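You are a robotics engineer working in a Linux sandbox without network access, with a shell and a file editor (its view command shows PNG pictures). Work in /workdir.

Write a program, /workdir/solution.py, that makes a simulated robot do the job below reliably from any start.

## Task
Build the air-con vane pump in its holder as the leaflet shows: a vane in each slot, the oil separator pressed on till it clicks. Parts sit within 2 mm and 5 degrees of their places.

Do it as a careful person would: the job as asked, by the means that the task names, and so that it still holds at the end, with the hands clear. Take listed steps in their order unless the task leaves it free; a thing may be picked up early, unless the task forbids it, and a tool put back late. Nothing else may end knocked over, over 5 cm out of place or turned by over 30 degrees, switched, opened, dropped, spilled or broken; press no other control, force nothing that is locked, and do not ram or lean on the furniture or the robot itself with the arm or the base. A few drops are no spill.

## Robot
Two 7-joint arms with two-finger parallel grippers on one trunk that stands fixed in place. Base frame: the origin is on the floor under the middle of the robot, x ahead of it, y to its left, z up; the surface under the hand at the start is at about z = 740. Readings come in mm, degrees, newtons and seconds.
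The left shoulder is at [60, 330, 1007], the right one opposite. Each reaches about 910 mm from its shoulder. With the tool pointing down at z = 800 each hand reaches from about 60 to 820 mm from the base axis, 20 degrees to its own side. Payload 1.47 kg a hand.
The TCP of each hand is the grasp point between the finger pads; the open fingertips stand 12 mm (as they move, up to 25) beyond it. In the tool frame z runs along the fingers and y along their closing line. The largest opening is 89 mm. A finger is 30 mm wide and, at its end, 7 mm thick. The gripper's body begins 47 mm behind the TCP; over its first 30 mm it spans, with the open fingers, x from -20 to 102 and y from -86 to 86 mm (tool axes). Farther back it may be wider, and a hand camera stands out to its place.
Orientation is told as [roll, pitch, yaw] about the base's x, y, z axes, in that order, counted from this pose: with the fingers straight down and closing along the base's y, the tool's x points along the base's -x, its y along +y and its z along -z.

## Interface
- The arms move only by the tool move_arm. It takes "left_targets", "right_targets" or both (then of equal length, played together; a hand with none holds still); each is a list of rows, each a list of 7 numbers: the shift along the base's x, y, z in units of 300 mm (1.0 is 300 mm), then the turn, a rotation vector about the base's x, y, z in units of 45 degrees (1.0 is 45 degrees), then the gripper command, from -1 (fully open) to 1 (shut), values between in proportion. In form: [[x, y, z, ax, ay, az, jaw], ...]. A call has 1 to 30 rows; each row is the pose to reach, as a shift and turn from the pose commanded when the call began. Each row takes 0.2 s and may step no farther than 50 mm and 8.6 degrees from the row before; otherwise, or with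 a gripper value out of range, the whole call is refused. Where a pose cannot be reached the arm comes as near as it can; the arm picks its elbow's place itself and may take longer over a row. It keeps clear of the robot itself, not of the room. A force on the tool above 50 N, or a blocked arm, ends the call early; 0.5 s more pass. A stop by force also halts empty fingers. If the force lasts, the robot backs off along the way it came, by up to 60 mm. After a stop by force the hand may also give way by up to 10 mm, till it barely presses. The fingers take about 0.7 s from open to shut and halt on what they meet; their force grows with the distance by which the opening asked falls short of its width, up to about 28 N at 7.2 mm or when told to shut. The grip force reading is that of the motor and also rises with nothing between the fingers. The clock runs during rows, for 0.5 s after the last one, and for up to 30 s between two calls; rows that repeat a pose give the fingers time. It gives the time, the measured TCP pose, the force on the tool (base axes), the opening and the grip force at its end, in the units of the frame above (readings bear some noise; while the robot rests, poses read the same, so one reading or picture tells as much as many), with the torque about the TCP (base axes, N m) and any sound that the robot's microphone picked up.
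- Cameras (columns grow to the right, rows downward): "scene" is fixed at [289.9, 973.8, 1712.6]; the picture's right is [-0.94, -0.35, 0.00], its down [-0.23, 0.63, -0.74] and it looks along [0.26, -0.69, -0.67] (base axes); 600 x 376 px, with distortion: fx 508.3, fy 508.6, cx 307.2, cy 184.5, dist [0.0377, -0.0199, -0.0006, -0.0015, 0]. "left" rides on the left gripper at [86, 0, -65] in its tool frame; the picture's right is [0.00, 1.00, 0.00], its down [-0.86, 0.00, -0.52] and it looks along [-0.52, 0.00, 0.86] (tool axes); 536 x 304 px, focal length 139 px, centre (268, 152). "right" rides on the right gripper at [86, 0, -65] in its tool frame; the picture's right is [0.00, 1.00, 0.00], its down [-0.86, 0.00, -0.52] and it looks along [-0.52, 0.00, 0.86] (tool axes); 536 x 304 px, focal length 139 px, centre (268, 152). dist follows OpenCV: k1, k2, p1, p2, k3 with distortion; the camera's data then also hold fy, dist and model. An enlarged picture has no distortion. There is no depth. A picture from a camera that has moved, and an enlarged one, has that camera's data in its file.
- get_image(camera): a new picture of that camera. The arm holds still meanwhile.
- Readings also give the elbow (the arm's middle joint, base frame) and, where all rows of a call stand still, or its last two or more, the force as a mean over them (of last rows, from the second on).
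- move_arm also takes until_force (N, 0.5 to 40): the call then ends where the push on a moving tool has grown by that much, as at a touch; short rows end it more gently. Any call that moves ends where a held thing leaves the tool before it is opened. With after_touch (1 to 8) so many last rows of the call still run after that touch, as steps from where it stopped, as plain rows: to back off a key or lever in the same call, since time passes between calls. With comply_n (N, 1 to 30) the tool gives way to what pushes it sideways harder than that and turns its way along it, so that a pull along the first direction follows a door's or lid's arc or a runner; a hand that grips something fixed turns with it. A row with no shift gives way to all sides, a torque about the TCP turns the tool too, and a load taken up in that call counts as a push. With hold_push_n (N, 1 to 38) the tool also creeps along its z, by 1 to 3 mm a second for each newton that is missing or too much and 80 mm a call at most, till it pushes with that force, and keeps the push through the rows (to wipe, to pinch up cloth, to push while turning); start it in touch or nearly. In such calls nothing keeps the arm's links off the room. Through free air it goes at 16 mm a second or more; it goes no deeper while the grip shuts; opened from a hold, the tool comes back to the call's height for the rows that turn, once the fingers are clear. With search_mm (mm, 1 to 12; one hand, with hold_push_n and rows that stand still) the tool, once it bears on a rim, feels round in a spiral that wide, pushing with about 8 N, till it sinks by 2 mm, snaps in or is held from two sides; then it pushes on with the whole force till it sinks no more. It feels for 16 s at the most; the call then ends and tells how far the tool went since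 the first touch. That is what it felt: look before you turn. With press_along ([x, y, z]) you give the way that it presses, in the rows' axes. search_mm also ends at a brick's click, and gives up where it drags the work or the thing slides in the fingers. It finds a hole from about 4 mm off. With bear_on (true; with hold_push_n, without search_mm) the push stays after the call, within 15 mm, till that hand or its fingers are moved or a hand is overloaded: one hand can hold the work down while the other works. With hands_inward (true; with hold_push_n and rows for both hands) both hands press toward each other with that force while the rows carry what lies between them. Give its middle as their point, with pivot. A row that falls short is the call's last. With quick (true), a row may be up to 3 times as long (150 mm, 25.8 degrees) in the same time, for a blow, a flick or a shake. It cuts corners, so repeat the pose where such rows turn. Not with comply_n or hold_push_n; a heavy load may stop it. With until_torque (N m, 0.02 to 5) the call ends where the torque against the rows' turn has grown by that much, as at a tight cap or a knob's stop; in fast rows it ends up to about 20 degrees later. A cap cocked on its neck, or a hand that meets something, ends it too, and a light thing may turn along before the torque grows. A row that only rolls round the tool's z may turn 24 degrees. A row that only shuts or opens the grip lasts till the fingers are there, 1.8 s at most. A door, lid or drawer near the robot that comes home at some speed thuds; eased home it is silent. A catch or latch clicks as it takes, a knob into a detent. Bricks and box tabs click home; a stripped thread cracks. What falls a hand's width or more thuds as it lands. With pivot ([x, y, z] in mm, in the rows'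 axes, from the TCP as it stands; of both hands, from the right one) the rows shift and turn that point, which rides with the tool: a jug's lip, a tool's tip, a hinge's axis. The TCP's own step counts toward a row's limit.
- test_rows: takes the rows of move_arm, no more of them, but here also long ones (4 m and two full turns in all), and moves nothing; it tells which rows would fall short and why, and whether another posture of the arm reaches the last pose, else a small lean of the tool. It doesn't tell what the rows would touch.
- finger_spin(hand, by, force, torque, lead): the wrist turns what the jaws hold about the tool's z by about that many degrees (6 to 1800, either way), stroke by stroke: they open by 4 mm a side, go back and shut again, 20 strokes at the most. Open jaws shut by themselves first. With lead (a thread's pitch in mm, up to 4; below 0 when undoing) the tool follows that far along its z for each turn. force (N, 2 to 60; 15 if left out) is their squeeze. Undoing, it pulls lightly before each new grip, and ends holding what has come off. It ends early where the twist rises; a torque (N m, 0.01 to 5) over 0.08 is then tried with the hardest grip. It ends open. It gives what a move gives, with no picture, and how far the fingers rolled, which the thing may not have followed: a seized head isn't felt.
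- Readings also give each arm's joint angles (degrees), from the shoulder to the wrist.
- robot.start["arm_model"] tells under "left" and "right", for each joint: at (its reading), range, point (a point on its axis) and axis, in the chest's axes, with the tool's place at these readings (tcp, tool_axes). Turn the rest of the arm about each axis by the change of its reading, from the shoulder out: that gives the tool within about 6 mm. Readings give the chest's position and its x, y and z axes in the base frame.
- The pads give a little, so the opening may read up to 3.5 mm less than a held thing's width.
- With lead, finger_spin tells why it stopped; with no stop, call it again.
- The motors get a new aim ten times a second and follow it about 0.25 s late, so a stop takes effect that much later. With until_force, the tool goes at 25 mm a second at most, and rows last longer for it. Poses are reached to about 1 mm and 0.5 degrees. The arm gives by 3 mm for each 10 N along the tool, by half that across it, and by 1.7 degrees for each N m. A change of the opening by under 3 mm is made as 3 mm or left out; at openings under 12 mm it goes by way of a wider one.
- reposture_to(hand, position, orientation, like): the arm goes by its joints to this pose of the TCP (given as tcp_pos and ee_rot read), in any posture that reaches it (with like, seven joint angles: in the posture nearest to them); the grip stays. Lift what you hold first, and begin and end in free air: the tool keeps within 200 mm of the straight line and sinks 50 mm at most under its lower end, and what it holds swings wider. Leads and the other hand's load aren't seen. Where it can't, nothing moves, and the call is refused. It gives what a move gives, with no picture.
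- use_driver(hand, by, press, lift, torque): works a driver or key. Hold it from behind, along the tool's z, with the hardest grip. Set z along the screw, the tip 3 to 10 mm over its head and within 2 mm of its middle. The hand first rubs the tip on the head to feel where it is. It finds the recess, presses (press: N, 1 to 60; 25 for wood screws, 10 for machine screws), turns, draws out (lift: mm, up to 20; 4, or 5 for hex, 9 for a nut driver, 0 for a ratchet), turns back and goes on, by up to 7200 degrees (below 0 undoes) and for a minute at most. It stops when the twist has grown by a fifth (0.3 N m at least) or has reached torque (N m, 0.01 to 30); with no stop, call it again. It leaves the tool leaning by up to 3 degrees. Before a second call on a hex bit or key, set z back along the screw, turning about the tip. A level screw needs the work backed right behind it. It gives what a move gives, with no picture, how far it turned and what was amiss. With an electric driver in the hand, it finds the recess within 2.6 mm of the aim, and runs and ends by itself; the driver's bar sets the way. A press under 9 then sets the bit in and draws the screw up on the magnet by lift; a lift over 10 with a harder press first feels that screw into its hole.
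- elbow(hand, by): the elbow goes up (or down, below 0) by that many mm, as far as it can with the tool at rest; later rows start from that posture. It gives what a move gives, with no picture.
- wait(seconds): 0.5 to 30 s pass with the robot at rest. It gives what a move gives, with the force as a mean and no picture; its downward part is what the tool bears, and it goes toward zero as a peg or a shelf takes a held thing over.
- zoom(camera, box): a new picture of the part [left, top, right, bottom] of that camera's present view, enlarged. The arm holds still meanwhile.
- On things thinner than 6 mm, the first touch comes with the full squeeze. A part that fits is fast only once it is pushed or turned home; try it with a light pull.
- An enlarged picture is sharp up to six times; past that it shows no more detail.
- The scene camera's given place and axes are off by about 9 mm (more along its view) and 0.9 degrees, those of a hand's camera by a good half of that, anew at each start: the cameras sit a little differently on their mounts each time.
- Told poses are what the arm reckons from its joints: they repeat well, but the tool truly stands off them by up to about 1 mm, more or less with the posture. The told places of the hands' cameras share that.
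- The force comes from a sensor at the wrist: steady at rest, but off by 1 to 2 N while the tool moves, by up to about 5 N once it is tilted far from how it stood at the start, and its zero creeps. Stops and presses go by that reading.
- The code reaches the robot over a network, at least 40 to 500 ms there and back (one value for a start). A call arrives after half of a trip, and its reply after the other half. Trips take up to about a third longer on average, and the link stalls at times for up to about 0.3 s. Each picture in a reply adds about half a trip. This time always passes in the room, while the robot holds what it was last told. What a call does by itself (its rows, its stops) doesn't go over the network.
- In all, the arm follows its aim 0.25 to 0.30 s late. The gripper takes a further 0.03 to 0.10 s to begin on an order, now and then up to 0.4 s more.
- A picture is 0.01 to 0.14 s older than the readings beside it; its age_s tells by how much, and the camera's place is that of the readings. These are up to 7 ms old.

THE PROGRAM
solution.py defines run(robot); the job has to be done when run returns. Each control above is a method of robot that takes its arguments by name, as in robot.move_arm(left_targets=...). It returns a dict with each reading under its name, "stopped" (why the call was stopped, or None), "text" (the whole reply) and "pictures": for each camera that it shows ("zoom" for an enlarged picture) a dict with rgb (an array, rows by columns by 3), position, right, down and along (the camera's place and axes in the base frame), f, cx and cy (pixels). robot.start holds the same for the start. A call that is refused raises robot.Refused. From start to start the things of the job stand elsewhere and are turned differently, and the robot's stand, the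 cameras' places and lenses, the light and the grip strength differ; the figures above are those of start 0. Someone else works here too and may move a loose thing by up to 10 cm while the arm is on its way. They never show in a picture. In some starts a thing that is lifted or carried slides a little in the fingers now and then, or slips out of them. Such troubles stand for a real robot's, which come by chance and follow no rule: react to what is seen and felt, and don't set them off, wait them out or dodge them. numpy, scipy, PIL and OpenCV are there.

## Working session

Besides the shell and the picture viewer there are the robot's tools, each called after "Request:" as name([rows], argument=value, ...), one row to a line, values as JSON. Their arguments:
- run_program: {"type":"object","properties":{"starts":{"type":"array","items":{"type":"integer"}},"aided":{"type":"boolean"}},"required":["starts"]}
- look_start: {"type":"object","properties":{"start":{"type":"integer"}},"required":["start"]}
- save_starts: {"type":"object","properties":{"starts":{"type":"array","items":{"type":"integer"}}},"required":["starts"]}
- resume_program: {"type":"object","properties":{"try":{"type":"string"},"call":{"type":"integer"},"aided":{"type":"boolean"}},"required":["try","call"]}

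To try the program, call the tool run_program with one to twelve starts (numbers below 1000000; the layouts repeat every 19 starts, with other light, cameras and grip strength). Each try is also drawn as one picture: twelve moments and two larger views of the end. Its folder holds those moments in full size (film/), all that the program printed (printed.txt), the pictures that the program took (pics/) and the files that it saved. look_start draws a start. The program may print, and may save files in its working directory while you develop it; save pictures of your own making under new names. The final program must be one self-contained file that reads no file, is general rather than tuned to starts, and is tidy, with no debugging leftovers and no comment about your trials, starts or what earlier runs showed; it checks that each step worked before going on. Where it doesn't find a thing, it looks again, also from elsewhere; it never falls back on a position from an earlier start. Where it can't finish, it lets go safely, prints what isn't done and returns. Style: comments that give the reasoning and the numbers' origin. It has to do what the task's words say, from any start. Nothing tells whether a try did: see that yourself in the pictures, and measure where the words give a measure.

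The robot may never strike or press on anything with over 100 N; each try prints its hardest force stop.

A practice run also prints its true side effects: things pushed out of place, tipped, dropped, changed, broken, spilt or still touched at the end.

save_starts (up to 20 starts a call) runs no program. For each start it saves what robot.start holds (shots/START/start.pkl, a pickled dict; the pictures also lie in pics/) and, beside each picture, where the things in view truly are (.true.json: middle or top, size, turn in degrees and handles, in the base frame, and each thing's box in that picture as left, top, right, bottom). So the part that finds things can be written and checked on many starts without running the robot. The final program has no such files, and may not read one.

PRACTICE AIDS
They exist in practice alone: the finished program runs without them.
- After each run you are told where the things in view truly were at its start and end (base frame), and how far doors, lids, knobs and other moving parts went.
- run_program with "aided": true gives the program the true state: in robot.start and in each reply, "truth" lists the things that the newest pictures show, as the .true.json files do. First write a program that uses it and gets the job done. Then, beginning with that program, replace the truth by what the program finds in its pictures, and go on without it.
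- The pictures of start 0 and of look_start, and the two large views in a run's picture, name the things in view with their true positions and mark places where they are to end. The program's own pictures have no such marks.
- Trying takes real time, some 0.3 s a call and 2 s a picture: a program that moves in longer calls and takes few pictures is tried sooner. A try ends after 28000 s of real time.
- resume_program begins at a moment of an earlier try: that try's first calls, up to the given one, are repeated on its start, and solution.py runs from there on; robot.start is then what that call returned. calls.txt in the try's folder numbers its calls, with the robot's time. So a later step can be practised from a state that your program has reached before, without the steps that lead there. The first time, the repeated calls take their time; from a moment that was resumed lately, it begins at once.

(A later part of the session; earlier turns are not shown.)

```bash
cd /workdir; cat src/f_bench.py
```

```text
# ------------------------------------------------------------------------------------------------
# The bench: what lies where, and how the hands get about
# ------------------------------------------------------------------------------------------------

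TABLE_HEIGHT = 740.0


def note(*words):
    pass


class Bench:
    def __init__(self, robot):
        self.robot = robot
        self.left, self.right = self.arms = [Arm(robot, "left"), Arm(robot, "right")]
        self.site = self.partition = None
        self.head = Thing("front head", HEAD)
        self.pins = [Thing(f"dowel pin {k + 1}", PIN) for k in range(2)]
        self.cylinder, self.rotor = Thing("cylinder", CYLINDER), Thing("rotor", ROTOR)
        self.vanes = [Thing(f"vane {k + 1}", VANE) for k in range(5)]
        self.plate, self.separator = Thing("rear plate", PLATE), Thing("oil separator", SEPARATOR)
        self.parts = [*self.pins, self.cylinder, self.rotor, *self.vanes, self.plate, self.separator]
        self.fitted, self.holders, self.fixtures, self.room = [], {}, [], []
        self.in_holders, self.failed, self.setbacks = set(), [], 0

    def things(self):
        """All that may hide an edge."""
        return [thing for thing in (self.head, *self.parts, *self.fixtures) if thing.pose is not None]

    def obstacles(self):
        return self.things() + self.room

    # Getting about

    def level(self):
        """Height of travel: over the rotor, wherever it may stand on the board, and over the pump."""
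        tops = [thing.points()[:, 2].max() for thing in self.fitted]
        return max([TABLE_HEIGHT + BOARD_Z - TABLE_Z + 94, *tops]) + 14

    def headroom(self, arm, tool):
        points = gripper(tool, min(arm.gap, 60)).points()
        if arm.held:
            points = np.vstack([points, apply(tool @ arm.grasp, arm.held.shape.points)])
        return points[:, 2].min() - self.level()

    def travel(self, arm, goal):
        """Up, across and down."""
        def clear(tool):
            return raised(tool, max(-self.headroom(arm, tool), 0))

        def upright(start, end):
            count = int(abs(end[2, 3] - start[2, 3]) / 25 + 0.96)
            return [raised(start, (end[2, 3] - start[2, 3]) * (k + 1) / count) for k in range(count)]

        start, end = clear(arm.aim), clear(goal)
        across = [start] + [clear(tool) for tool in arm.sweep(start, end)]
        arm.parked = False
        arrived = arm.play(upright(arm.aim, start)) and arm.cross(across + upright(end, goal), self.partition)
        if not arrived and not arm.stopped and length(goal[:3, 3] - arm.tool[:3, 3]) < 10:
            arrived = arm.straight(goal)
        arm.check_grip()
        if not arrived:
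            raise Trouble(f"the {arm.side} arm didn't get there: {arm.stopped or 'it fell short'}")

    def set_site(self, frame, sure=True):
        """The hands wait beside the work, the right one 150 mm off the partition. Till the site is
        sure, that is taken to stand as near as it can: 100 mm outside of the right shoulder."""
        self.site = frame.copy()
        nearest = pose([frame[0, 3], self.right.shoulder[1] - 100 - PARTITION_BOX.high[1], frame[2, 3]])
        self.partition = Thing("partition", PARTITION, self.site if sure else nearest)
        self.room = [Thing(name, shape, self.site) for name, shape in
                     (("leaflet", LEAFLET), ("board", BOARD), ("table", TABLE))]
        self.left.home = pose([400, 560, 1000], tool_axes(200))
        self.right.home = pose([400, self.partition.pose[1, 3] + PARTITION_BOX.high[1] + 150, 960], tool_axes(180))
        for arm in self.arms:
            arm.keep_out = self.other(arm).home[:3, 3]
            arm.parked = length(arm.tool[:3, 3] - arm.home[:3, 3]) < 20

    def park(self, arm):
        if not arm.parked:
            self.travel(arm, arm.home)
            arm.parked = True

    def other(self, arm):
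        return self.left if arm is self.right else self.right

    def engage(self, arm):
        """Makes room for this arm."""
        if not self.other(arm).held:
            self.park(self.other(arm))

    def viewpoint(self, arm, point, distance, line=-UP, turn=None, lean=0):
        """(cost, tool pose) from which the camera sees the point from that distance, as nearly
        along that line and with the wrist's turn and the tool's outward lean as near as may be."""
        turn = arm.wrist_turn(arm.tool) if turn is None else turn
        tipping = np.cross(heading(bearing(point - arm.shoulder)), UP)
        options = []
        for yaw, leaning in itertools.product(range(0, 360, 15), (-18, 0, 18, 32)):
            axes = tool_axes(yaw, leaning * tipping)
            # From 45 degrees off the tool's axis on, the fingers are in the way.
            for sight, farther in itertools.product((0, 14, 28), (0, 35, 70)):
                ray = axes @ rot([0, -sight, 0])[:, 2]
                tool = pose(point - (distance + farther) * ray - axes @ arm.mount[:3, 3], axes)
                if arm.reaches(tool):
                    options.append((angle_between(ray, line) + 0.3 * abs(leaning - lean) + 0.4 * farther
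                                    + 0.12 * abs(arm.wrist_turn(tool) - turn), tool))
        for cost, tool in sorted(options, key=lambda option: option[0]):
            if self.headroom(arm, tool) >= 0 and clearance(gripper(tool, WIDEST), self.room) > 20:
                return cost, tool
        return np.inf, None

    def go_to_see(self, point, distance, arm=None, **wishes):
        """Brings the camera of that arm, or of the better placed one, to see the point."""
        choices = [(*self.viewpoint(one, point, distance, **wishes), one) for one in ([arm] if arm else self.arms)]
        _, tool, arm = min(choices, key=lambda choice: choice[0] + 0.1 * length(point - choice[2].shoulder))
        if tool is None:
            raise Trouble("no camera gets there")
        self.engage(arm)
        self.travel(arm, tool)
        arm.open_to(WIDEST)
        return arm

    # Finding things

    def find_board(self):
        height = TABLE_HEIGHT + BOARD_Z - TABLE_Z
        found = board_outline([View(self.robot.start["pictures"][arm.side], arm) for arm in self.arms], height)
        spots = [np.array([600.0, y, height]) for y in (0, 300, -150)]
        for _ in range(5):
            spot = spots[0] if found is None else found[0]
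            spots = spots[1:] + spots[:1]
            self.set_site(pose(spot - [np.mean(BOARD_X), 0, BOARD_Z]), sure=False)
            arm = self.go_to_see(spot, 350, self.left, turn=200, lean=32, line=unit([0.15, 0, -1]))
            view = arm.look(box=[60, 25, 476, 261])
            found = board_outline([view], height)
            if found and np.abs(found[1] - [np.ptp(BOARD_X), np.ptp(BOARD_Y)]).max() < 45:
                self.set_site(pose(found[0], rot([0, 0, found[2]])) @ pose([-np.mean(BOARD_X), 0, -BOARD_Z]))
                return
        raise Trouble("the red board isn't to be seen")

    def calibrate(self, arm):
        """Measures the camera's true place on the tool, with the bare head as the mark: the head
        has to come out at one place, however the tool is turned and tilted."""
        views, centres, finger_views = [], [], []
        turns = (40, 130, 220, 310, 175)
        if arm.wrist_turn(arm.tool) > 175:
            turns = (310, 220, 130, 40, 175)
        for turn, distance, lean in zip(turns, (170, 230, 170, 200, 170), (0, -18, 32, 0, 18)):
            self.go_to_see(self.head.pose[:3, 3], distance, arm, turn=turn, lean=lean)
            finger_views.append(arm.look(apply(arm.tool, [[15, -52, 2], [15, 52, 2]]), 12))
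            view = arm.look(self.head.points(), 16)
            seen = Thing("", HEAD, scan([view], HEAD, [self.head.pose], 27)[0][1])
            seen.pose = refine([view], [seen], [5, 5, 12, 0, 0, 0], reaches=(14, 10, 6, 4, 3, 2))[0]
            seen.pose = best_turn([view], HEAD, seen.pose)
            seen.pose, share = refine([view], [seen], [2, 2, 4, 1, 1, 3])
            note("calib", arm.side, seen.pose[:3, 3], share)
            if share < 0.5:
                continue
            views.append(view)
            centres.append(apply(inverse(view.camera()), seen.pose[:3, 3]))
            # Linear first: tool @ (camera's place + centre as seen) = head, for each view.
            rows = [np.c_[one.tool[:3, :3], -np.eye(3)] for one in views] + [np.diag([0.05] * 3 + [0, 0, 0.4])]
            values = [-apply(one.tool @ NOMINAL_MOUNT, centre) for one, centre in zip(views, centres)]
            values.append([0, 0, 0, 0, 0, 0.4 * (TABLE_HEIGHT - TABLE_Z)])
            solution = np.linalg.lstsq(np.vstack(rows), np.concatenate(values), rcond=None)[0]
            arm.mount = shifted(NOMINAL_MOUNT, solution[:3])
            self.head.pose = pose(solution[3:], rot([0, 0, wrapped(bearing(seen.pose[:3, 0]), 180)]))
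        if len(views) < 4:
            raise Trouble("the front head isn't to be seen in its holder")
        # What counts most is the middle between the fingers, so that is measured by itself and kept.
        midway, first_mount, head = between_fingers(finger_views), arm.mount, self.head.pose

        def mount(x):
            frame = nudged(first_mount, x[:6])
            return shifted(frame, -apply(frame, midway) * [0, 1, 0])

        # The unknowns: the camera's pose, the head's pose, and the arm's own error in each posture.
        def seen_in(k):
            return lambda x: inverse(nudged(views[k].tool, x[12 + 6 * k:18 + 6 * k]) @ mount(x)) @ nudged(head, x[6:12])

        terms = [(view, visible_edges(view, self.head), seen_in(k)) for k, view in enumerate(views)]
        sigma = [4, 4, 4, 0.6, 0.6, 0.6] + [3, 3, 0.3, 0, 0, 2] + [0.4, 0.4, 0.4, 0.08, 0.08, 0.08] * len(views)
        x, fit = fit_edges(terms, sigma, (14, 10, 8, 6, 4, 3, 3, 2, 2))
        arm.mount, self.head.pose = mount(x), nudged(head, x[6:12])
        tint = np.vstack([tints(view.rgb)[view.colours() == RED] for view in views])
        arm.cast = np.median(tint, axis=0) - COLOURS[RED]
        note("mount", arm.side, arm.mount[:3, 3] - NOMINAL_MOUNT[:3, 3], rot_vector(arm.mount @ inverse(NOMINAL_MOUNT)),
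             self.head.pose[:3, 3], bearing(self.head.pose[:3, 0]), fit, arm.cast)

    def lay_out(self):
        """Holders, pins and vanes belong to the board; each is looked at before it is taken. The
        head may be turned a little in its holder, so the row of vane blocks gives the heading."""
        row = Thing("", ROW, self.head.pose)
        view = self.go_to_see(row.middle(), 230).look(row.points(), 14)
        row.pose = scan([view], ROW, [row.pose @ spun(angle) for angle in np.arange(-5, 5.1, 0.4)], 2, step=1.0)[0][1]
        row.pose, share = refine([view], [row], [0.5, 0.5, 0, 0, 0, 0.5], reaches=(4, 3, 2, 1.5), pivot=(0, 0, 0))
        note("row", difference(row.pose, self.head.pose), bearing(row.pose[:3, 0]), share)
        if share < 0.3:
            raise Trouble("the vanes' blocks aren't to be seen")
        self.set_site(row.pose)
        for parts, shape, spots, turn in ((self.pins, CUP, PIN_CUPS, 0), (self.vanes, BLOCK, VANE_BLOCKS, 90)):
            for part, spot in zip(parts, spots):
                part.pose = self.site @ pose([*spot, BOARD_Z]) @ spun(turn)
                self.holders[part] = Thing("holder", shape, part.pose)
        self.in_holders = set(self.holders)
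        self.fixtures = [*self.holders.values(), Thing("stand", STAND, self.site @ pose([*SPARE_STAND, BOARD_Z]))]

    def identify(self, view, points, parts):
        """Of these parts, the one that fits best at one of the points gets its pose there."""
        fits = []
        for part, point in itertools.product({part.shape: part for part in parts}.values(), points):
            others = [thing for thing in self.things() if thing is not part]
            fits.append((*recognise(view, view.project(point), part.shape, others, self.room), part))
        merit, frame, part = max(fits, key=lambda fit: fit[0])
        note("patch", points[0], len(points), frame is not None and (merit, apply(frame, part.shape.middle), tilt_of(frame), [part.name]))
        if merit > least_agreement(part.shape):
            part.pose = frame

    def spot_parts(self, arm):
        """Looks for the missing parts from where the camera is: each patch that is neither board
        nor table nor a known thing is enlarged and compared with their models."""
        wide = arm.look(box=[90, 10, 446, 212])
        metal, specks, eye = wide.colours() <= BRASS, wide.specks(11), wide.camera()[:3, 3]
        ground = wide.on_level(np.indices(metal.shape)[::-1].transpose(1, 2, 0), TABLE_HEIGHT)
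        untried = self.room[-1].distance(ground - 5 * UP) < 0
        untried &= np.linalg.norm(ground - eye, axis=2) < 1.7 * (eye[2] - TABLE_HEIGHT)
        for _ in range(10):
            wanted = [part for part in self.parts if part.pose is None]
            known = wide.outline([*self.things(), self.room[0], gripper(wide.tool, wide.gap)])
            strange = untried & ~ndimage.binary_dilation(known, iterations=3)
            found = patches(strange & metal, 30)
            if any(part.shape in SMALL for part in wanted):
                found += patches(strange & specks, 14)
            if not wanted or not found:
                return
            untried &= ~ndimage.binary_dilation(found[0], iterations=2)
            if found[0].sum() > 400:
                # A large patch may also be a known part that someone has moved.
                wanted += [part for part in self.parts if part.shape not in SMALL and part not in self.fitted]
            points = wide.on_level(np.argwhere(found[0])[:, ::-1], TABLE_HEIGHT + 40)
            self.identify(arm.look(points, 30), [points.mean(axis=0)], wanted)

    def search_pump(self, part):
        """A part that has fallen onto the pump makes no patch of its own, so it is tried all over the top."""
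        top = max([0] + [thing.shape.solids[0].top + thing.pose[2, 3] - self.head.pose[2, 3]
                         for thing in self.fitted if thing.shape in (CYLINDER, PLATE)])
        points = apply(raised(self.head.pose, top + 4), [radius * heading(angle) for radius, step in ((18, 60), (38, 36))
                                                         for angle in range(0, 360, step)])
        middle = points.mean(axis=0)
        view = self.go_to_see(middle, 220, line=unit(0.25 * heading(100 * self.setbacks) - UP)).look(points, 40)
        self.identify(view, points if part.shape in SMALL else points[::2], [part])

    def search(self, first=None):
        """Looks from one place after another till every part is known."""
        spots = [(70, -150), (70, 150), (-120, 170), (-120, -170), (140, 0), (120, 300), (100, -330), (-250, 0),
                 (-120, 380), (-120, -380), (0, 0)]
        spots = [apply(self.site, [*spot, BOARD_Z]) for spot in spots]
        for spot in ([] if first is None else [first]) + spots:
            if all(part.pose is not None for part in self.parts):
                return
            try:
                self.spot_parts(self.go_to_see(spot, 300, turn=190, lean=18))
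            except Trouble as trouble:
                note("search", trouble)

    def measure(self, part, views):
        """Brings the part's pose up to date from close views."""
        others = self.things()
        if part in self.in_holders:
            holder = self.holders[part]
            part.pose = holder.pose
            part.pose = holder.pose = scan(views, holder.shape, [holder.pose], 5, [part], step=1.0)[0][1]
            part.pose = holder.pose = refine(views, [holder], [1, 1, 0.3, 0, 0, 0.7], others)[0]
            # The part stands on the board, with half a millimetre of play in its holder.
            part.pose = refine(views, [part], [0.6, 0.6, 0.3, 1.5, 1.5, 1.5], others)[0]
        else:
            others.remove(part)
            part.pose = scan(views, part.shape, [part.pose], 9, others)[0][1]
            fit_loose(views, part, others, self.room)
        note("measure", part.name, part.pose[:3, 3], rot_vector(part.pose), agreement(views, part, others))
        if agreement(views, part, others) < least_agreement(part.shape):
            raise Lost(f"the {part.name} isn't where it was")

    def look_at(self, part):
        """A holder is looked at aslant, as from straight above an empty one has the same edges as a
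        full one. After each setback the look comes from another side, in case of glare or shade."""
        in_holder = part in self.in_holders
        aslant = -0.6 * self.site[:3, 0] if in_holder else 0.35 * bool(self.setbacks) * heading(100 * self.setbacks)
        line = unit(aslant - UP)
        view = self.go_to_see(part.middle(), 190, line=line).look(part.points(), 24 if part is self.rotor else 14)
        self.measure(part, [view])
        if in_holder:
            edges = visible_edges(view, part, self.things())
            note("top", confirmed(view, part.pose, edges[edges[:, 2] > 22]))
            if confirmed(view, part.pose, edges[edges[:, 2] > 22]) < 0.4:
                raise Lost(f"the {part.name} isn't in its holder")

    def see_pump(self, view):
        """Brings the pump's pose up to date: the head can turn and shift a little in its holder,
        and each posture of an arm has an error of its own."""
        built = [self.head, *self.fitted]
        turning = [thing for thing in self.fitted if thing.shape in (ROTOR, VANE)]
        frame, share = refine([view], built, [1, 1, 0.2, 0, 0, 0.7], self.things(), reaches=(9, 6, 4, 3, 2, 1.5))
        note("pump", difference(frame, self.head.pose), share)
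        if share < 0.3:
            return False
        move_all(built, frame)
        if turning and self.plate not in self.fitted:
            frame, share = refine([view], turning, [0.15, 0.15, 0, 0, 0, 1], self.things())
            note("rotor", difference(frame, self.rotor.pose), share)
            move_all(turning, frame)
        return True

    def side_view(self, holder):
        """A picture of a held part from the other hand's camera, as nearly along the closing line
        as may be. The pump in it ties the picture to the holding arm's frame."""
        arm, part = self.other(holder), holder.held
        point, hand = part.middle(), gripper(holder.tool, holder.gap)
        tipping = np.cross(heading(bearing(point - arm.shoulder)), UP)
        options = []
        for side, yaw, lean in itertools.product(range(60, 151, 15), range(0, 360, 15), (0, 18, 32)):
            away, axes = heading(arm.sign * side), tool_axes(yaw, lean * tipping)
            tool = pose(point + 260 * away + 150 * UP - axes @ arm.mount[:3, 3], axes)
            x, y, z = apply(inverse(tool @ arm.mount), point)
            if arm.reaches(tool) and abs(x) < 1.2 * z and -0.8 * z < y < 0.1 * z:
                cost = 90 * abs(away @ holder.tool[:3, 0]) + 0.2 * lean + 0.05 * abs(arm.wrist_turn(tool) - arm.wrist_turn(arm.tool))
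                options.append((cost, tool))
        for _, tool in sorted(options, key=lambda option: option[0]):
            if self.headroom(arm, tool) >= 0 and all(clearance(gripper(step, WIDEST), [hand, self.room[0]], 50) > 45
                                                     for step in arm.sweep(arm.aim, tool)):
                break
        else:
            raise Trouble("the other camera can't get beside the part")
        self.travel(arm, tool)
        view = arm.look(np.vstack([part.points(), self.head.points()]), 10)
        self.park(arm)
        seen = [Thing(thing.name, thing.shape, thing.pose) for thing in (self.head, *self.fitted)]
        widest = [thing for thing in seen if thing.shape in (HEAD, CYLINDER)][-1]
        found = scan([view], widest.shape, [widest.pose], 8, [part, hand, *seen], "all", step=1.0)[0][1]
        move_all(seen, shifted(seen[0].pose, found[:3, 3] - widest.pose[:3, 3]))
        frame, share = refine([view], seen, [1.5, 1.5, 0.5, 0, 0, 0.5], [part, hand])
        note("side", difference(frame, self.head.pose), share)
        if share > 0.35:
            view.tool = self.head.pose @ inverse(frame) @ view.tool
        return view
```

```bash
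cd /workdir; sed -n 1,280p src/g_job.py
```

```text
# ------------------------------------------------------------------------------------------------
# The job
# ------------------------------------------------------------------------------------------------

# Heights of the parts' undersides over the head's top, and how far above that each first engages.
PLACES = {PIN: (-9, 9), CYLINDER: (0, 45), ROTOR: (-40, 40), VANE: (0, 36), PLATE: (36, 18), SEPARATOR: (48, 14)}
# Within this height over its place a part is past all rims and may be let go. The press fits grip
# before they are home: a pin from 6.6 mm on, the separator in its last 2 mm.
GUIDED = {PIN: 8.0, CYLINDER: 30.0, ROTOR: 30.0, VANE: 1.5, PLATE: 7.0, SEPARATOR: 4.5}
# A part that looks this much too high isn't home.
PROUD = {CYLINDER: 2.5, ROTOR: 2.5, VANE: 6.0, PLATE: 2.0}
PRESSABLE = (PIN, PLATE, SEPARATOR)
ATTEMPTS = 12
# Where a part that meets a rim is tried next: shifts along the tool's x and y, and a turn.
PECKS = [(0, 0, 0), (1.3, 0, 0), (-1.3, 0, 0), (0, 1, 0), (0, -1, 0), (0, 0, 2.5), (0, 0, -2.5)]


class Job(Bench):
    def place_of(self, part):
        frame = self.head.pose @ pose([0, 0, PLACES[part.shape][0]])
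        if part.shape is PIN:
            return frame @ pose([*PIN_HOLES[self.pins.index(part)], 0])
        if part.shape is ROTOR:
            # One slot points along the bore's long axis, as in the leaflet.
            return frame @ spun(-90)
        if part.shape is VANE:
            # Against the slot's inner end a vane is 17 mm from the axis; the bore leaves it 1.4 mm or more.
            return self.rotor.pose @ spun(SLOT_ANGLES[self.vanes.index(part)]) @ pose([17.8, 0, 40])
        return frame

    def goals(self, part):
        """The poses in which the part counts as in its place."""
        period = 180 if part.shape is VANE else part.shape.period or 15
        return [self.place_of(part) @ spun(angle) for angle in range(0, 360, period)]

    def offset(self, part):
        """How far the part's underside is beside its place, and how far over it."""
        x, y, z = apply(inverse(self.place_of(part)), part.pose[:3, 3])
        return np.hypot(x, y), z

    def in_pump(self, part):
        """Whether the part needs no new grip: it is in its place, or a press will bring it there."""
        beside, over = self.offset(part)
        return beside < 3 and over < (GUIDED if part.shape in PRESSABLE else PROUD)[part.shape] and tilt_of(part.pose) < 6

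    def planner(self, part):
        return Planner(self.arms, part, self.obstacles(), self.level(), self.failed)

    # Taking

    def fetch(self, part):
        """Gets the part into a hand. Gives that hand, and whether it came by way of the other one."""
        if part not in self.in_holders:
            self.look_at(part)
        planner, plan = self.planner(part), None
        if tilt_of(part.pose) < (35 if part.shape in SIDE_GRIPS else 50):
            # A part that no grasp brings to its place is taken anyway, and then set down nearer.
            plan = planner.for_upright(self.goals(part)) or planner.for_upright([part.pose])
        elif part.shape in SIDE_GRIPS:
            plan = planner.for_lying()
            if plan is None:
                self.drag(part)
        if plan is None:
            raise Trouble(f"no hand can take the {part.name} as it lies")
        note("plan", part.name, plan.arm.side, plan.grasp[:3, 3], 180 - tilt_of(plan.grasp), plan.early, plan.width)
        tool = part.pose @ plan.grasp
        try:
            self.take(part, plan)
            return (self.hand_over(plan.arm), True) if plan.goal is None else (plan.arm, False)
        except Trouble:
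            self.failed.append((plan.arm, tool))
            raise

    def drag(self, part):
        """Draws a lying part that the fingers don't get round into the open, under their shut tips."""
        found = self.planner(part).for_dragging()
        if found is None:
            return
        arm, tool, shift = found
        note("drag", arm.side, 180 - tilt_of(tool), shift)
        self.engage(arm)
        arm.open_to(0)
        self.travel(arm, raised(tool, 25))
        arm.feel(tool[2, 3] - 3, 3)
        note("on it", difference(arm.tool, tool))
        if abs(arm.tool[2, 3] - tool[2, 3]) < 2.8:
            arm.straight(shifted(arm.aim, shift), step=3, hold_push_n=4, press_along=[0, 0, -1])
            note("dragged", difference(arm.tool, tool), arm.force)
            part.pose = shifted(part.pose, shift)
        arm.aim = arm.tool
        arm.straight(raised(arm.aim, HOVER))

    def take(self, part, plan):
        arm, lying = plan.arm, plan.goal is None
        self.engage(arm)
        arm.open_to(WIDEST)
        before, middle, tool = part.pose, part.middle(), part.pose @ plan.grasp
        way = UP if lying else part.pose[:3, 2]
        for height in np.arange(HOVER, 140, 15):
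            hover = shifted(tool, height * way)
            if clearance(gripper(hover, WIDEST), self.obstacles()) > 8:
                break
        self.travel(arm, hover)
        self.measure(part, [arm.look(part.points(), 10)])
        part.pose = turned_like(part.shape, part.pose, before)
        if length(part.middle() - middle) > 5 or length(difference(part.pose, before)[3:]) > (14 if lying else 6):
            raise Trouble(f"the {part.name} has moved")
        arm.open_to(opening(plan.width))
        if lying:
            # The picture gives place and heading; the height is felt, as a thin part leaves no room for error.
            turn = wrapped(bearing(part.pose[:3, 2]) - bearing(before[:3, 2]))
            tool = nudged(tool, np.r_[(part.middle() - middle) * [1, 1, 0], turn * UP], apply(inverse(tool), middle))
            arm.straight(raised(tool, 25))
            arm.feel(tool[2, 3] - 2, 3)
            if arm.tool[2, 3] > tool[2, 3] + 3:
                raise Trouble(f"the fingers met something on their way to the {part.name}")
            self.grip(arm, part, inverse(arm.tool) @ part.pose, plan.width)
        else:
            self.close_in(part, plan)
        self.in_holders.discard(part)
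        arm.straight(shifted(arm.aim, 20 * way), step=5)
        note("lifted", arm.gap, arm.force, arm.torque)
        arm.check_grip()

    def close_in(self, part, plan):
        """Brings the fingers in along the part's axis, and grips."""
        arm, tool = plan.arm, part.pose @ plan.grasp
        arm.straight(part.pose @ raised(plan.grasp, 25))
        if not arm.straight(tool, step=5, until_force=5):
            raise Trouble(f"the fingers met something on their way to the {part.name}")
        arm.settle(tool)
        self.grip(arm, part, inverse(plan.grasp), plan.width)

    def grip(self, arm, part, grasp, width):
        arm.open_to(0)
        arm.rest()
        note("gripped", part.name, arm.gap, width, arm.force)
        # The pads give, so the opening reads up to 3.5 mm under the width.
        if not max(width - 3.6, 2) < arm.gap < width + 3:
            missed = Lost if arm.gap < 2 else Trouble
            arm.open_to(opening(width))
            raise missed(f"the fingers didn't shut on the {part.name}")
        arm.held, arm.grasp, arm.width = part, grasp, arm.gap

    def hand_over(self, giver):
        """Passes a part that was taken lying to the other hand, which takes it as if it stood."""
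        part, taker = giver.held, self.other(giver)
        shape = part.shape
        if shape in SMALL and inverse(giver.grasp)[2, 3] > shape.middle[2]:
            giver.grasp, part.pose = end_for_end(shape, giver.grasp), end_for_end(shape, part.pose)
        # Over the free table before the board, where both arms are half stretched.
        point = np.array([500, 20 + self.site[1, 3] / 2, self.level() + 50])
        found = self.planner(part).for_passing(giver, taker, self.goals(part), point)
        if found is None:
            raise Trouble(f"the {part.name} can't change hands as it is held")
        plan, meeting = found
        note("passing", plan.grasp[:3, 3], 180 - tilt_of(plan.grasp), tilt_of(meeting), 180 - tilt_of(meeting @ inverse(giver.grasp)))
        self.travel(giver, meeting @ inverse(giver.grasp))
        self.engage(taker)
        taker.open_to(WIDEST)
        self.travel(taker, part.pose @ raised(plan.grasp, 110))
        # Two pictures from different distances tell how far off the part is.
        views = [taker.look(part.points(), 16)]
        taker.straight(part.pose @ raised(plan.grasp, 45))
        views.append(taker.look(part.points(), 14))
        before, hand = part.pose, [gripper(giver.tool, giver.gap)]
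        # Of a thin part that shows only its edge between the fingers, a slide can't be seen.
        edge_on = shape in SMALL and abs(giver.tool[:3, 1] @ taker.tool[:3, 1]) > 0.7
        self.find_in_fingers(giver, views, hand, play=2.0, freedom=0.1 if edge_on else 1.0)
        part.pose = best_turn(views, shape, part.pose, hand)
        part.pose, share = refine(views, [part], [1, 1, 1, 2, 2, 2], hand)
        note("offered", (difference(part.pose, before).reshape(2, 3) @ giver.tool[:3, :3]).ravel(), share)
        # The grasp stays as it was planned, whichever way the part turned out to be rolled.
        roll = 0 if shape is VANE else bearing(part.pose[:3, :3].T @ before[:3, 0])
        plan.grasp = spun(roll) @ plan.grasp
        if share < 0.3 or clearance(gripper(part.pose @ plan.grasp, opening(plan.width)), hand) < 0.5:
            raise Trouble(f"the {part.name} has shifted in the fingers")
        taker.open_to(opening(plan.width))
        self.close_in(part, plan)
        giver.held = None
        giver.open_to(opening(giver.width))
        self.back_off(giver, 70)
        self.park(giver)
        taker.check_grip()
        return taker

    def back_off(self, arm, distance):
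        arm.straight(shifted(arm.aim, -distance * arm.aim[:3, 2]), step=12)

    def set_down(self, arm):
        """Lays what the hand holds on a free spot of the table, upright if it is held that way."""
        part = arm.held
        upright = tilt_of(arm.grasp) > 115 and tilt_of(part.pose) < 60
        axes = rot(swing(part.pose[:3, 2], UP) if upright else swing(arm.tool[:3, 2], -UP)) @ part.pose[:3, :3]
        others = [thing for thing in self.things() if thing is not part]
        options = []
        for x, y, yaw in itertools.product((-185, -250), range(-200, 201, 50), range(0, 360, 30)):
            spot = apply(self.site, [x, y, TABLE_Z])
            frame = laid_down(part.shape, rot([0, 0, yaw]) @ axes, spot, spot[2])
            tool = frame @ inverse(arm.grasp)
            free = min(length((thing.middle() - spot)[:2]) - thing.shape.size for thing in others)
            options.append((arm.strain(tool) + 0.5 * max(100 - free, 0) + 0.03 * length(spot - [500, 50 * arm.sign, spot[2]])
                            + 0.03 * abs(arm.wrist_turn(tool) - arm.joints[6] - 180), tool))
        tool = min(options, key=lambda option: option[0])[1]
        self.engage(arm)
        self.travel(arm, raised(tool, 15))
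        arm.feel(tool[2, 3] - 10, 3 + max(-arm.force[2], 0))
        self.let_go(arm)

    # Carrying

    def find_in_fingers(self, arm, views, others, play=0.5, freedom=1.0):
        """Fits the held part anew. With full freedom it may have slid 12 mm along the pads and pivoted
        30 degrees between them; across them it has only so much play. Gives the confirmed share."""
        part, axes = arm.held, arm.tool[:3, :3]
        shape, pivot = part.shape, apply(inverse(arm.grasp), [0, 0, fingertip(arm.gap) - 8])
        frames = [nudged(arm.tool @ arm.grasp, np.r_[aside * axes[:, 1], pitch * axes[:, 1]], pivot)
                  for pitch in freedom * np.arange(-30, 31, 3) for aside in ([0] if play < 1 else [-play, 0, play])]
        sigma = [4 * freedom, play, 4 * freedom, 0.3 + play, 6 * freedom, 2 * bool(shape.period) + play * (play > 1)]
        fits = [refine(views, [Thing("", shape, frame)], sigma, others, axes=axes)
                for _, frame in scan(views, shape, frames, 12 * freedom, others, "all", plane=axes.T[::2])[:4]]
        part.pose, share = max(fits, key=lambda fit: fit[1])
        return share

    def check_hold(self, arm, doubt):
        """Measures the part in the fingers."""
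        part = arm.held
        view = arm.look(part.points(), 12)
        arm.check_grip()
        shape, expected, axes = part.shape, part.pose, arm.tool[:3, :3]
        others = [thing for thing in self.things() if thing is not part]
        kept, share = refine([view], [part], [0.8, 0.5, 0.25, 0.4, 0.5, 2 * bool(shape.period)], others, axes=axes)
        part.pose = kept
        note("in hand", (difference(part.pose, expected).reshape(2, 3) @ axes).ravel(), share, arm.gap, arm.force)
        if shape in SMALL:
            # The hand's camera lies in the plane in which these slide. It shows whether both ends
            # are still in place; where they have gone takes a view from the side.
            edges = visible_edges(view, part, others)
            edges = edges[np.abs(edges[:, 3:] @ part.pose[:3, :3].T @ axes[:, 1]) > 0.7]
            ends = [confirmed(view, part.pose, edges[(edges[:, 2] > shape.middle[2]) == top]) for top in (False, True)]
            note("ends", np.array(ends))
            if doubt or min(ends) < 0.25 or length(difference(kept, expected)[:3]) > 1.3:
                share = self.find_in_fingers(arm, [view, self.side_view(arm)], others)
                note("slid", (difference(part.pose, expected).reshape(2, 3) @ axes).ravel(), share)
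        else:
            moved_share = self.find_in_fingers(arm, [view], others)
            note("free", (difference(part.pose, expected).reshape(2, 3) @ axes).ravel(), moved_share)
            if moved_share < share + 0.06:
                part.pose = kept
        arm.grasp = inverse(arm.tool) @ part.pose
        # The cylinder hangs beside the fingers, and tips unless they reach 12 mm down its wall.
        if shape is CYLINDER and apply(inverse(arm.grasp), [0, 0, fingertip(arm.gap)])[2] > 36 - 12:
            raise Trouble("the cylinder has slid down in the fingers")

    def plan_held(self, arm):
        part = arm.held
        plan = self.planner(part).for_held(arm, inverse(arm.grasp), arm.width, self.goals(part), arm.joints[6] + 180, 0.2)[1]
        if plan is None:
            raise Trouble(f"the {part.name} can't be put in as it is held")
        return plan

    def put(self, arm, doubt):
        """Tells whether the part went in; if not, it is still held."""
        part = arm.held
        shape, entry = part.shape, PLACES[part.shape][1]
        plan = self.plan_held(arm)
        hover = raised(plan.goal, entry + 14) @ plan.grasp
        # Beside the pump, the part shows against the board and doesn't hide the pump.
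        shifts = ([-75, 0, 0], [-40, 90, 0], [-40, -90, 0], [0, 105, 0], [0, -105, 0], [0, 0, 0])
        asides = [shifted(hover, hover[:3, :3] @ shift * [1, 1, 0] + 15 * UP) for shift in shifts]
        self.travel(arm, max(asides, key=arm.reaches))
        self.check_hold(arm, doubt)
        if shape in (CYLINDER, PLATE):
            self.see_pump(arm.look(self.head.points(), 25))
        plan = self.plan_held(arm)
        self.travel(arm, raised(plan.goal, entry + 14) @ plan.grasp)
        if shape not in (CYLINDER, PLATE):
            self.see_pump(arm.look(self.head.points(), 14))
```

```bash
cd /workdir; sed -n 281,530p src/g_job.py; cat dev/dbg.py dev/stress.py
```

```text
        goal = turned_like(shape, self.place_of(part), plan.goal)
        across = (goal @ plan.grasp)[:3, 1]
        for along, aside, turn in PECKS if doubt else PECKS[:1]:
            arm.check_grip()
            tool = nudged(goal, np.r_[along * np.cross(across, -UP) + aside * across, turn * UP]) @ plan.grasp
            arm.settle(raised(tool, entry + 3))
            # The weight that the pump takes over counts as a push.
            weight = max(-arm.force[2], 0)
            for force in (6, 9, 12):
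                arm.feel(tool[2, 3] + (plan.early or -3), force + weight)
                short = arm.tool[2, 3] - tool[2, 3] - plan.early
                note("down", difference(arm.tool, tool), arm.force, arm.torque, "short", short)
                # A part that is past the rim may rub a little; one that bears on it isn't forced.
                if shape is PIN or not 1.5 < short < entry - plan.early - 2.5:
                    break
            arm.check_grip()
            if short < GUIDED[shape] and (shape is not VANE or self.seat_vane(arm) and self.drop_vane(arm)):
                self.let_go(arm)
                part.pose = goal
                return True
            arm.straight(raised(tool, entry + 4), step=8)
        return False

    def seat_vane(self, arm):
        """Slides the vane to the inner end of its slot. That it stops there shows that it is in."""
        before, inward = arm.force, -self.place_of(arm.held)[:3, 0]
        for _ in range(3):
            arm.straight(shifted(arm.aim, 1.2 * inward))
            note("inward", (arm.force - before) @ inward)
            if (before - arm.force) @ inward > 1.3:
                return True
        return False

    def drop_vane(self, arm):
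        """Lets the vane slide home. It is as black as its slot, so the fingers feel whether it has
        gone: they then shut on nothing."""
        vane = arm.held
        for _ in range(3):
            arm.held = None
            arm.open_to(opening(arm.width))
            arm.open_to(0)
            note("dropped", arm.gap)
            if arm.gap < 2:
                return True
            arm.held = vane
            arm.straight(shifted(arm.aim, self.place_of(vane)[:3, 0]))
        return False

    def let_go(self, arm):
        arm.open_to(opening(arm.width))
        arm.held = None
        arm.straight(raised(arm.aim, HOVER), step=12)
        arm.open_to(WIDEST)

    # In the pump

    def inspect(self, arm, part):
        """Looks at a part in the pump, from where the hand is. Tells whether it is home."""
        shape = part.shape
        view = arm.look(np.vstack([part.points(), self.head.points()]), 6)
        self.see_pump(view)
        goal = turned_like(shape, self.place_of(part), part.pose)
        others = [thing for thing in self.things() if thing is not part]
        heights = [raised(goal, height) for height in np.arange(0, PLACES[shape][1] + 1, 1.5)]
        part.pose = scan([view], shape, heights, 0, others, "all")[0][1]
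        part.pose, share = refine([view], [part], [0.2, 0.2, 1, 0.3, 0.3, 2 * bool(shape.period)], others)
        note("inspect", part.name, difference(part.pose, goal), share)
        if share < 0.35:
            raise Lost(f"the {part.name} isn't in its place")
        return self.offset(part)[1] < PROUD[shape]

    def press_home(self, part):
        """Presses on the part's top with the shut fingertips, as it would slide in a grip. They also
        feel its height. Gives the hand that did it."""
        shape = part.shape
        top = part.shape.solids[-1].top * UP
        place = apply(self.place_of(part), top)
        found = self.planner(part).for_pressing(place)
        if found is None:
            raise Trouble(f"no hand gets on top of the {part.name}")
        arm, tool = found
        self.engage(arm)
        self.travel(arm, raised(tool, 40))
        self.see_pump(arm.look(self.head.points(), 14))
        tool = shifted(tool, apply(self.place_of(part), top) - place)
        arm.open_to(0)
        arm.settle(raised(tool, PLACES[shape][1] + 4))
        if arm.feel(tool[2, 3] - 3, 3):
            raise Lost(f"the {part.name} isn't under the fingertips")
        heights = [arm.tool[2, 3] - tool[2, 3]]
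        note("touch", difference(arm.tool, tool))

        def home():
            heights.append(arm.tool[2, 3] - tool[2, 3])
            if shape is SEPARATOR:
                return self.left.heard_click or self.right.heard_click
            # A pin may stick for a while 3 mm short of its end, which comes after 5.5 to 7.5 mm.
            return heights[-1] < 2.5 and heights[-2] - heights[-1] < 0.4 and heights[0] - heights[-1] > 5.2

        # The arm knows the height of its fingertips only to 2 mm.
        pressed = arm.press(tool, home) or (shape is not SEPARATOR and heights[-1] < 2.5)
        note("pressed", np.array(heights), pressed)
        arm.straight(raised(tool, 40))
        arm.open_to(WIDEST)
        part.pose = raised(turned_like(shape, self.place_of(part), part.pose), 0 if pressed else heights[-1])
        if not pressed:
            raise Trouble(f"the {part.name} doesn't go home")
        return arm

    def straighten(self, pin):
        """A seated pin can lean by several degrees, and then misses its hole in the cylinder. The
        flat pads set it upright along their closing line, so it is squeezed twice, crosswise."""
        pin.pose = self.place_of(pin)
        found = self.planner(pin).for_straightening()
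        if found is None:
            raise Trouble(f"no hand gets round the {pin.name}")
        arm, both = found
        self.engage(arm)
        for grasp in both:
            self.travel(arm, raised(self.place_of(pin) @ grasp, HOVER))
            arm.open_to(30)
            self.see_pump(arm.look(self.head.points(), 14))
            tool = self.place_of(pin) @ grasp
            if not arm.straight(tool, step=5, until_force=3):
                raise Trouble(f"the fingers met something on their way to the {pin.name}")
            arm.settle(tool)
            arm.open_to(0)
            arm.rest()
            note("squeezed", arm.gap, arm.force, difference(arm.tool, tool))
            there = arm.gap > 3
            arm.open_to(opening(arm.gap))
            arm.straight(raised(tool, HOVER), step=12)
            if not there:
                raise Trouble(f"the {pin.name} isn't in its hole")
        arm.open_to(WIDEST)

    def check_seat(self, arm, part):
        """A pin is home where it sinks no more, the separator when it has clicked, a vane when it
        has left the fingers; the other parts are looked at."""
        shape = part.shape
        if shape in (PIN, SEPARATOR) or (shape is PLATE and not self.inspect(arm, part)):
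            arm = self.press_home(part)
        if shape is PIN:
            self.straighten(part)
        elif shape in (CYLINDER, ROTOR, PLATE) and not self.inspect(arm, part):
            raise Trouble(f"the {part.name} stands proud")

    # The order of work

    def free_hands(self):
        for arm in sorted(self.arms, key=lambda arm: bool(arm.held)):
            if arm.held:
                self.set_down(arm)
            elif not arm.parked:
                self.back_off(arm, 30)

    def relocate(self, part):
        """Finds a part that was lost. It may have fallen into its place or back into its holder,
        where it would be taken for a piece of these."""
        last, over_place = part.pose, self.offset(part)[0] < 25
        guesses = [(self.place_of(part), False)] if over_place and part.shape is not VANE else []
        if part in self.holders:
            guesses.append((self.holders[part].pose, True))
        for part.pose, in_holder in guesses:
            self.in_holders = self.in_holders | {part} if in_holder else self.in_holders - {part}
            try:
                return self.look_at(part)
            except Lost:
                continue
        self.in_holders.discard(part)
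        part.pose = None
        self.search(last[:3, 3] * [1, 1, 0] + TABLE_HEIGHT * UP)
        if part.pose is None:
            self.search_pump(part)
        if part.pose is None and over_place and part.shape in SMALL:
            # A vane in its slot looks much like the empty slot; a pin is felt for.
            part.pose = self.place_of(part)
        elif part.pose is None:
            part.pose = last
            raise Lost(f"the {part.name} isn't to be seen")

    def fit(self, part):
        """Takes step after step, each chosen from what was last seen and felt, till the part sits."""
        lost, pushed_pins, self.failed = False, False, []
        for arm in self.arms:
            arm.heard_click = False
        for self.setbacks in range(ATTEMPTS):
            try:
                if self.setbacks:
                    self.free_hands()
                if part.pose is None:
                    self.search()
                    if part.pose is None:
                        raise Trouble(f"the {part.name} isn't to be seen")
                elif lost:
                    self.relocate(part)
                    lost = False
                if self.in_pump(part):
                    arm = self.go_to_see(part.middle(), 170)
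                else:
                    for pin in self.pins if pushed_pins else []:
                        self.straighten(pin)
                    arm, doubt = self.fetch(part)
                    pushed_pins = part is self.cylinder
                    if not (self.put(arm, doubt) or self.put(arm, True)):
                        raise Trouble(f"the {part.name} doesn't go in")
                self.check_seat(arm, part)
                self.fitted.append(part)
                return
            except Trouble as trouble:
                note("TROUBLE", trouble)
                lost |= isinstance(trouble, Lost)
        raise Trouble(f"the {part.name} couldn't be fitted")

    def build(self):
        self.find_board()
        self.head.pose = self.site
        for arm in self.arms:
            self.calibrate(arm)
        self.lay_out()
        self.search()
        for part in self.parts:
            self.fit(part)

    def clear_away(self):
        """Leaves nothing in the hands, and the hands beside the work."""
        for _ in range(3):
            try:
                if any(arm.held for arm in self.arms):
                    self.free_hands()
                for arm in sorted(self.arms, key=lambda arm: arm.parked):
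                    self.park(arm)
                return
            except (Trouble, self.robot.Refused) as trouble:
                print(f"Setback: {trouble}.")


def run(robot):
    job = Job(robot)
    try:
        job.build()
    except (Trouble, robot.Refused) as trouble:
        print(f"Stopped: {trouble}.")
    job.clear_away()
    missing = [part.name for part in job.parts if part not in job.fitted]
    print(f"Not fitted: {', '.join(missing)}." if missing else "The pump is built.")


# ======== debug hooks (never in the final program) ========
import pickle as _pk, time as _tm, sys as _sys, os as _os
np.set_printoptions(precision=2, suppress=True, linewidth=220)
_LOG = []
_F = open('log.txt', 'w')
_J = open('joints.txt', 'w')
_T = [0.0, 0]
def _fmt(w):
    if isinstance(w, (float, np.floating)): return f'{w:.2f}'
    if isinstance(w, tuple): return '(' + ' '.join(_fmt(x) for x in w) + ')'
    return str(w).replace('\n', ' | ')
def note(*words):
    print(f'[{_T[0]:.0f}s c{_T[1]} v{len(_LOG) - 1}]', *[_fmt(w) for w in words], file=_F, flush=True)
_vi = View.__init__
def _vinit(s, picture, arm):
    _vi(s, picture, arm); s.idx = len(_LOG)
    _LOG.append(dict(pic=picture, side=arm.side, tool=arm.tool, gap=arm.gap, mount=arm.mount, cast=arm.cast, fits=[], call=_T[1]))
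View.__init__ = _vinit
_rf = refine
_NAMES = {v: k for k, v in list(globals().items()) if isinstance(v, Shape)}
def refine(views, things, sigma, others=(), **k):
    before = [(_NAMES.get(t.shape), t.pose) for t in things]
    fr, sh = _rf(views, things, sigma, others, **k)
    for v in views:
        _LOG[v.idx]['tool2'] = v.tool
        _LOG[v.idx]['fits'].append(dict(before=before, after=fr, share=sh, others=[(_NAMES.get(t.shape), t.pose) for t in others if t not in things and t.shape in _NAMES]))
    return fr, sh
class _Rob:
    def __init__(s, r): s.r = r; s.start = r.start; s.Refused = r.Refused
    def __getattr__(s, n):
        f = getattr(s.r, n)
        def call(**k):
            rep = f(**k); _T[1] += 1; _T[0] = rep.get('time', _T[0])
            if 'right_elbow' in rep:
                _ELB.append(rep['right_elbow'][1])
                print(_T[1], n, *[np.round(rep[f'{a}_{b}']).astype(int).tolist() for a in ('left', 'right') for b in ('tcp_pos', 'joint angles', 'elbow')], file=_J, flush=True)
            if n != 'zoom':
                extra = [l for l in rep['text'].split('\n') if not l.startswith(('left_', 'right_', 'time', 'chest', 'stops so far'))]
                extra = [l for l in extra if 'joints allow a turn' not in l and 'changed by as much' not in l]
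                if ''.join(extra).strip(): note('   #', n, ' '.join(extra)[:260])
            if 'truth' in rep and n == 'zoom': _TRUTH.append((len(_LOG), rep['truth']))
            return rep
        return call
_ELB = []; _TRUTH = []
_run = run
def run(robot):
    t0 = _tm.process_time()
    try:
        _run(_Rob(robot))
    except Exception:
        import traceback; note(traceback.format_exc()); print(traceback.format_exc()[-160:])
    finally:
        note('end; cpu', _tm.process_time() - t0, 'elbow min y', min(_ELB))
        _pk.dump(_LOG, open('log.pkl', 'wb')); _pk.dump(_TRUTH, open('truth.pkl', 'wb'))


# ======== stress harness: drops parts on purpose (never in the final program) ========
_S = {}
_put = Job.put
def _sput(self, arm, doubt):
    if not _S:
        rng = np.random.default_rng(int(self.robot.start['pictures']['scene']['rgb'].sum()) % 100000)
        _S.update(rng=rng, drop={self.pins[rng.integers(2)], *rng.choice(self.vanes, 2, replace=False),
                                 [self.cylinder, self.rotor, self.plate, self.separator][rng.integers(4)]}, force=set())
    part, rng = arm.held, _S['rng']
    if part in _S['drop']:
        _S['drop'].discard(part)
        plan = self.plan_held(arm)
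        hover = raised(plan.goal, PLACES[part.shape][1] + 29) @ plan.grasp
        way = arm.sweep(arm.aim, hover)
        u = rng.uniform(0.0, 0.92)
        tool = way[int(u * len(way))]
        self.travel(arm, raised(tool, max(-self.headroom(arm, tool), 0)))
        note("DROP", part.name, u, apply(inverse(self.site), part.pose[:3, 3]))
        if rng.random() < 0.6:
            arm.jaw = 1 - 2 * (arm.width + 8) / WIDEST
            arm.play([shifted(arm.aim, k * 14 * unit((hover[:3, 3] - arm.aim[:3, 3]) * [1, 1, 0])) for k in range(0, 4)])
        arm.open_to(opening(arm.width)); arm.open_to(0)
        arm.check_grip()
    return _put(self, arm, doubt)
Job.put = _sput
_fl = Planner.for_lying
def _sfl(self):
    if self.part in _S.get('force', ()):
        _S['force'].discard(self.part); note("FORCED drag")
        return None
    return _fl(self)
Planner.for_lying = _sfl
```

```bash
cd /workdir; cat dev/log.sh dev/rec2.py dev/lost.py; ls; dev/log.sh 022 "DROP|TROUBLE|patch|measure dowel" 200 | sed -n 1,10p
```

```text
#!/bin/bash
# log.sh RUN [pattern]: troubles and odd lines
for d in /workdir/runs/$1*; do echo "== $(basename $d)"; grep -E "${2:-TROUBLE|   #|Traceback|end;|passing|offered}" $d/log.txt | cut -c1-${3:-200}; done
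"""re-run recognise on all logged accepted patch views"""
exec(open('/workdir/dev/lost.py').read().split("if __name__")[0])
SH={'cyl':CYLINDER,'rot':ROTOR,'rea':PLATE,'oil':SEPARATOR,'van':VANE,'dow':PIN}
for d in sorted(glob.glob(f'/workdir/runs/{sys.argv[1]}*')):
    run=d.split('/')[-1];txt=open(d+'/log.txt').read()
    L,site,room=load(run);out=[]
    for m in re.finditer(r" v(\d+)\] patch \[(.*?)\] (\d+) \(([\d.]+) \[(.*?)\] ([\d.]+) \['(...)",txt):
        i=int(m[1]);old=float(m[4])
        if old<0.5: continue
        v=view(L,i);shape=SH[m[7]];things=known(L,i)
        t0=time.time();merit,fr=recognise(v,v.project(np.array(m[2].split(),float)),shape,things,room)
        dd=99 if fr is None else length(apply(fr,shape.middle)-np.array(m[5].split(),float))
        out.append(f'{m[7]}{i}:{merit-old:+.2f}/{dd:.0f}mm/{time.time()-t0:.0f}s'+('!!!' if dd>3 or merit<old-0.1 else ''))
    print(run,*out,flush=True)
"""offline: wide views of searches with the things known then"""
exec(open('/workdir/dev/off.py').read())
import re,time
def load(run):
    d=glob.glob(f'/workdir/runs/{run}*')[0];L=pickle.load(open(d+'/log.pkl','rb'));txt=open(d+'/log.txt').read()
    head=np.array(re.findall(r'\[(.*?)\]',re.findall(r'mount right.*',txt)[0])[2].split(),float)
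    yaw=float(re.search(r'row \[.*?\] (\S+)',txt)[1])
    site=pose(head,rot([0,0,yaw]))
    room=[Thing(n,s,site) for n,s in (('leaflet',LEAFLET),('board',BOARD),('table',TABLE))]
    return L,site,room
def view(L,i):
    v=mkview(L[i]);v.arm.cast=L[i]['cast'];return v
def known(L,i,k=-1):
    return [Thing(n,globals()[n],p) for n,p in L[i]['fits'][k]['others']]
def wides(L,a,b): return [i for i in range(a,b+1) if abs(L[i]['pic']['f']-209)<2]
CASES={'021_start97':(30,202,PIN,(596,176,779)),'021_start88':(31,103,PIN,(595.5,126.3,779)),
       '021_start83':(116,203,VANE,(574,-276,770)),'021_start96':(103,198,VANE,(682,6,770)),'021_start98':(78,110,VANE,(623,39,836))}
def specks(v,size=11,k=0.14):
    tone=(v.tone*40).astype(np.uint8)
    c=np.abs(v.tone-cv2.medianBlur(np.clip((v.tone-3)*90,0,255).astype(np.uint8),size)/90-3).max(axis=2)
    return c
if __name__=='__main__':
    ims=[]
    for run,(a,b,shape,p) in CASES.items():
        L,site,room=load(run);things=known(L,a,1)
        for i in wides(L,a,b)[:4]:
            v=view(L,i);c=specks(v)
            kn=ndimage.binary_dilation(v.outline([*things,room[0],gripper(v.tool,v.gap)]),iterations=3)
            im=np.dstack([np.clip(c*600,0,255)]*3).astype(np.uint8);im[kn]=im[kn]//3+[0,0,60]
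            im[(c>0.14)&~kn]=[255,0,0]
            cv2.circle(im,tuple(v.project(np.array(p,float)).astype(int)),18,(0,255,0),1)
            cv2.putText(im,f'{run[-2:]}:{i} {v.grain:.3f}',(4,16),0,.55,(255,255,0),2);ims.append(im)
    mont(ims,'/workdir/dev/a.png',4,0.8)
__pycache__
dev
pics
runs
shots
solution.py
src
src_v1
src_v2
src_v3
src_v4
start0
== 022_start102
[123s c83 v27] patch [ 592.72 -382.53  780.  ] 1 (0.93 [ 586.84 -397.76  752.97] 0.00 ['rear plate'])
[133s c85 v28] patch [ 604.49 -170.85  780.  ] 1 (0.87 [ 612.13 -179.24  799.13] 0.00 ['rotor'])
[143s c87 v29] patch [ 711.89 -217.74  780.  ] 1 (0.93 [ 714.06 -216.18  770.14] 0.00 ['oil separator'])
[165s c95 v31] patch [544.88 187.78 780.  ] 1 (0.93 [546.66 187.07 769.83] 0.00 ['cylinder'])
[188s c99 v32] measure dowel pin 1 [581.67  54.44 752.12] [ 0.15 -0.43  0.15] 0.84
[200s c108 v32] DROP dowel pin 1 0.21 [-0.23 84.88 62.85]
[203s c110 v32] TROUBLE the dowel pin 1 has slipped out of the fingers
[217s c117 v33] measure dowel pin 1 [582.2   55.38 752.06] [ 0.04 -0.01  0.15] 0.20
[222s c122 v35] patch [596.79  24.45 780.  ] 1 (0.51 [599.56  24.61 779.08] 0.00 ['dowel pin 1'])
```

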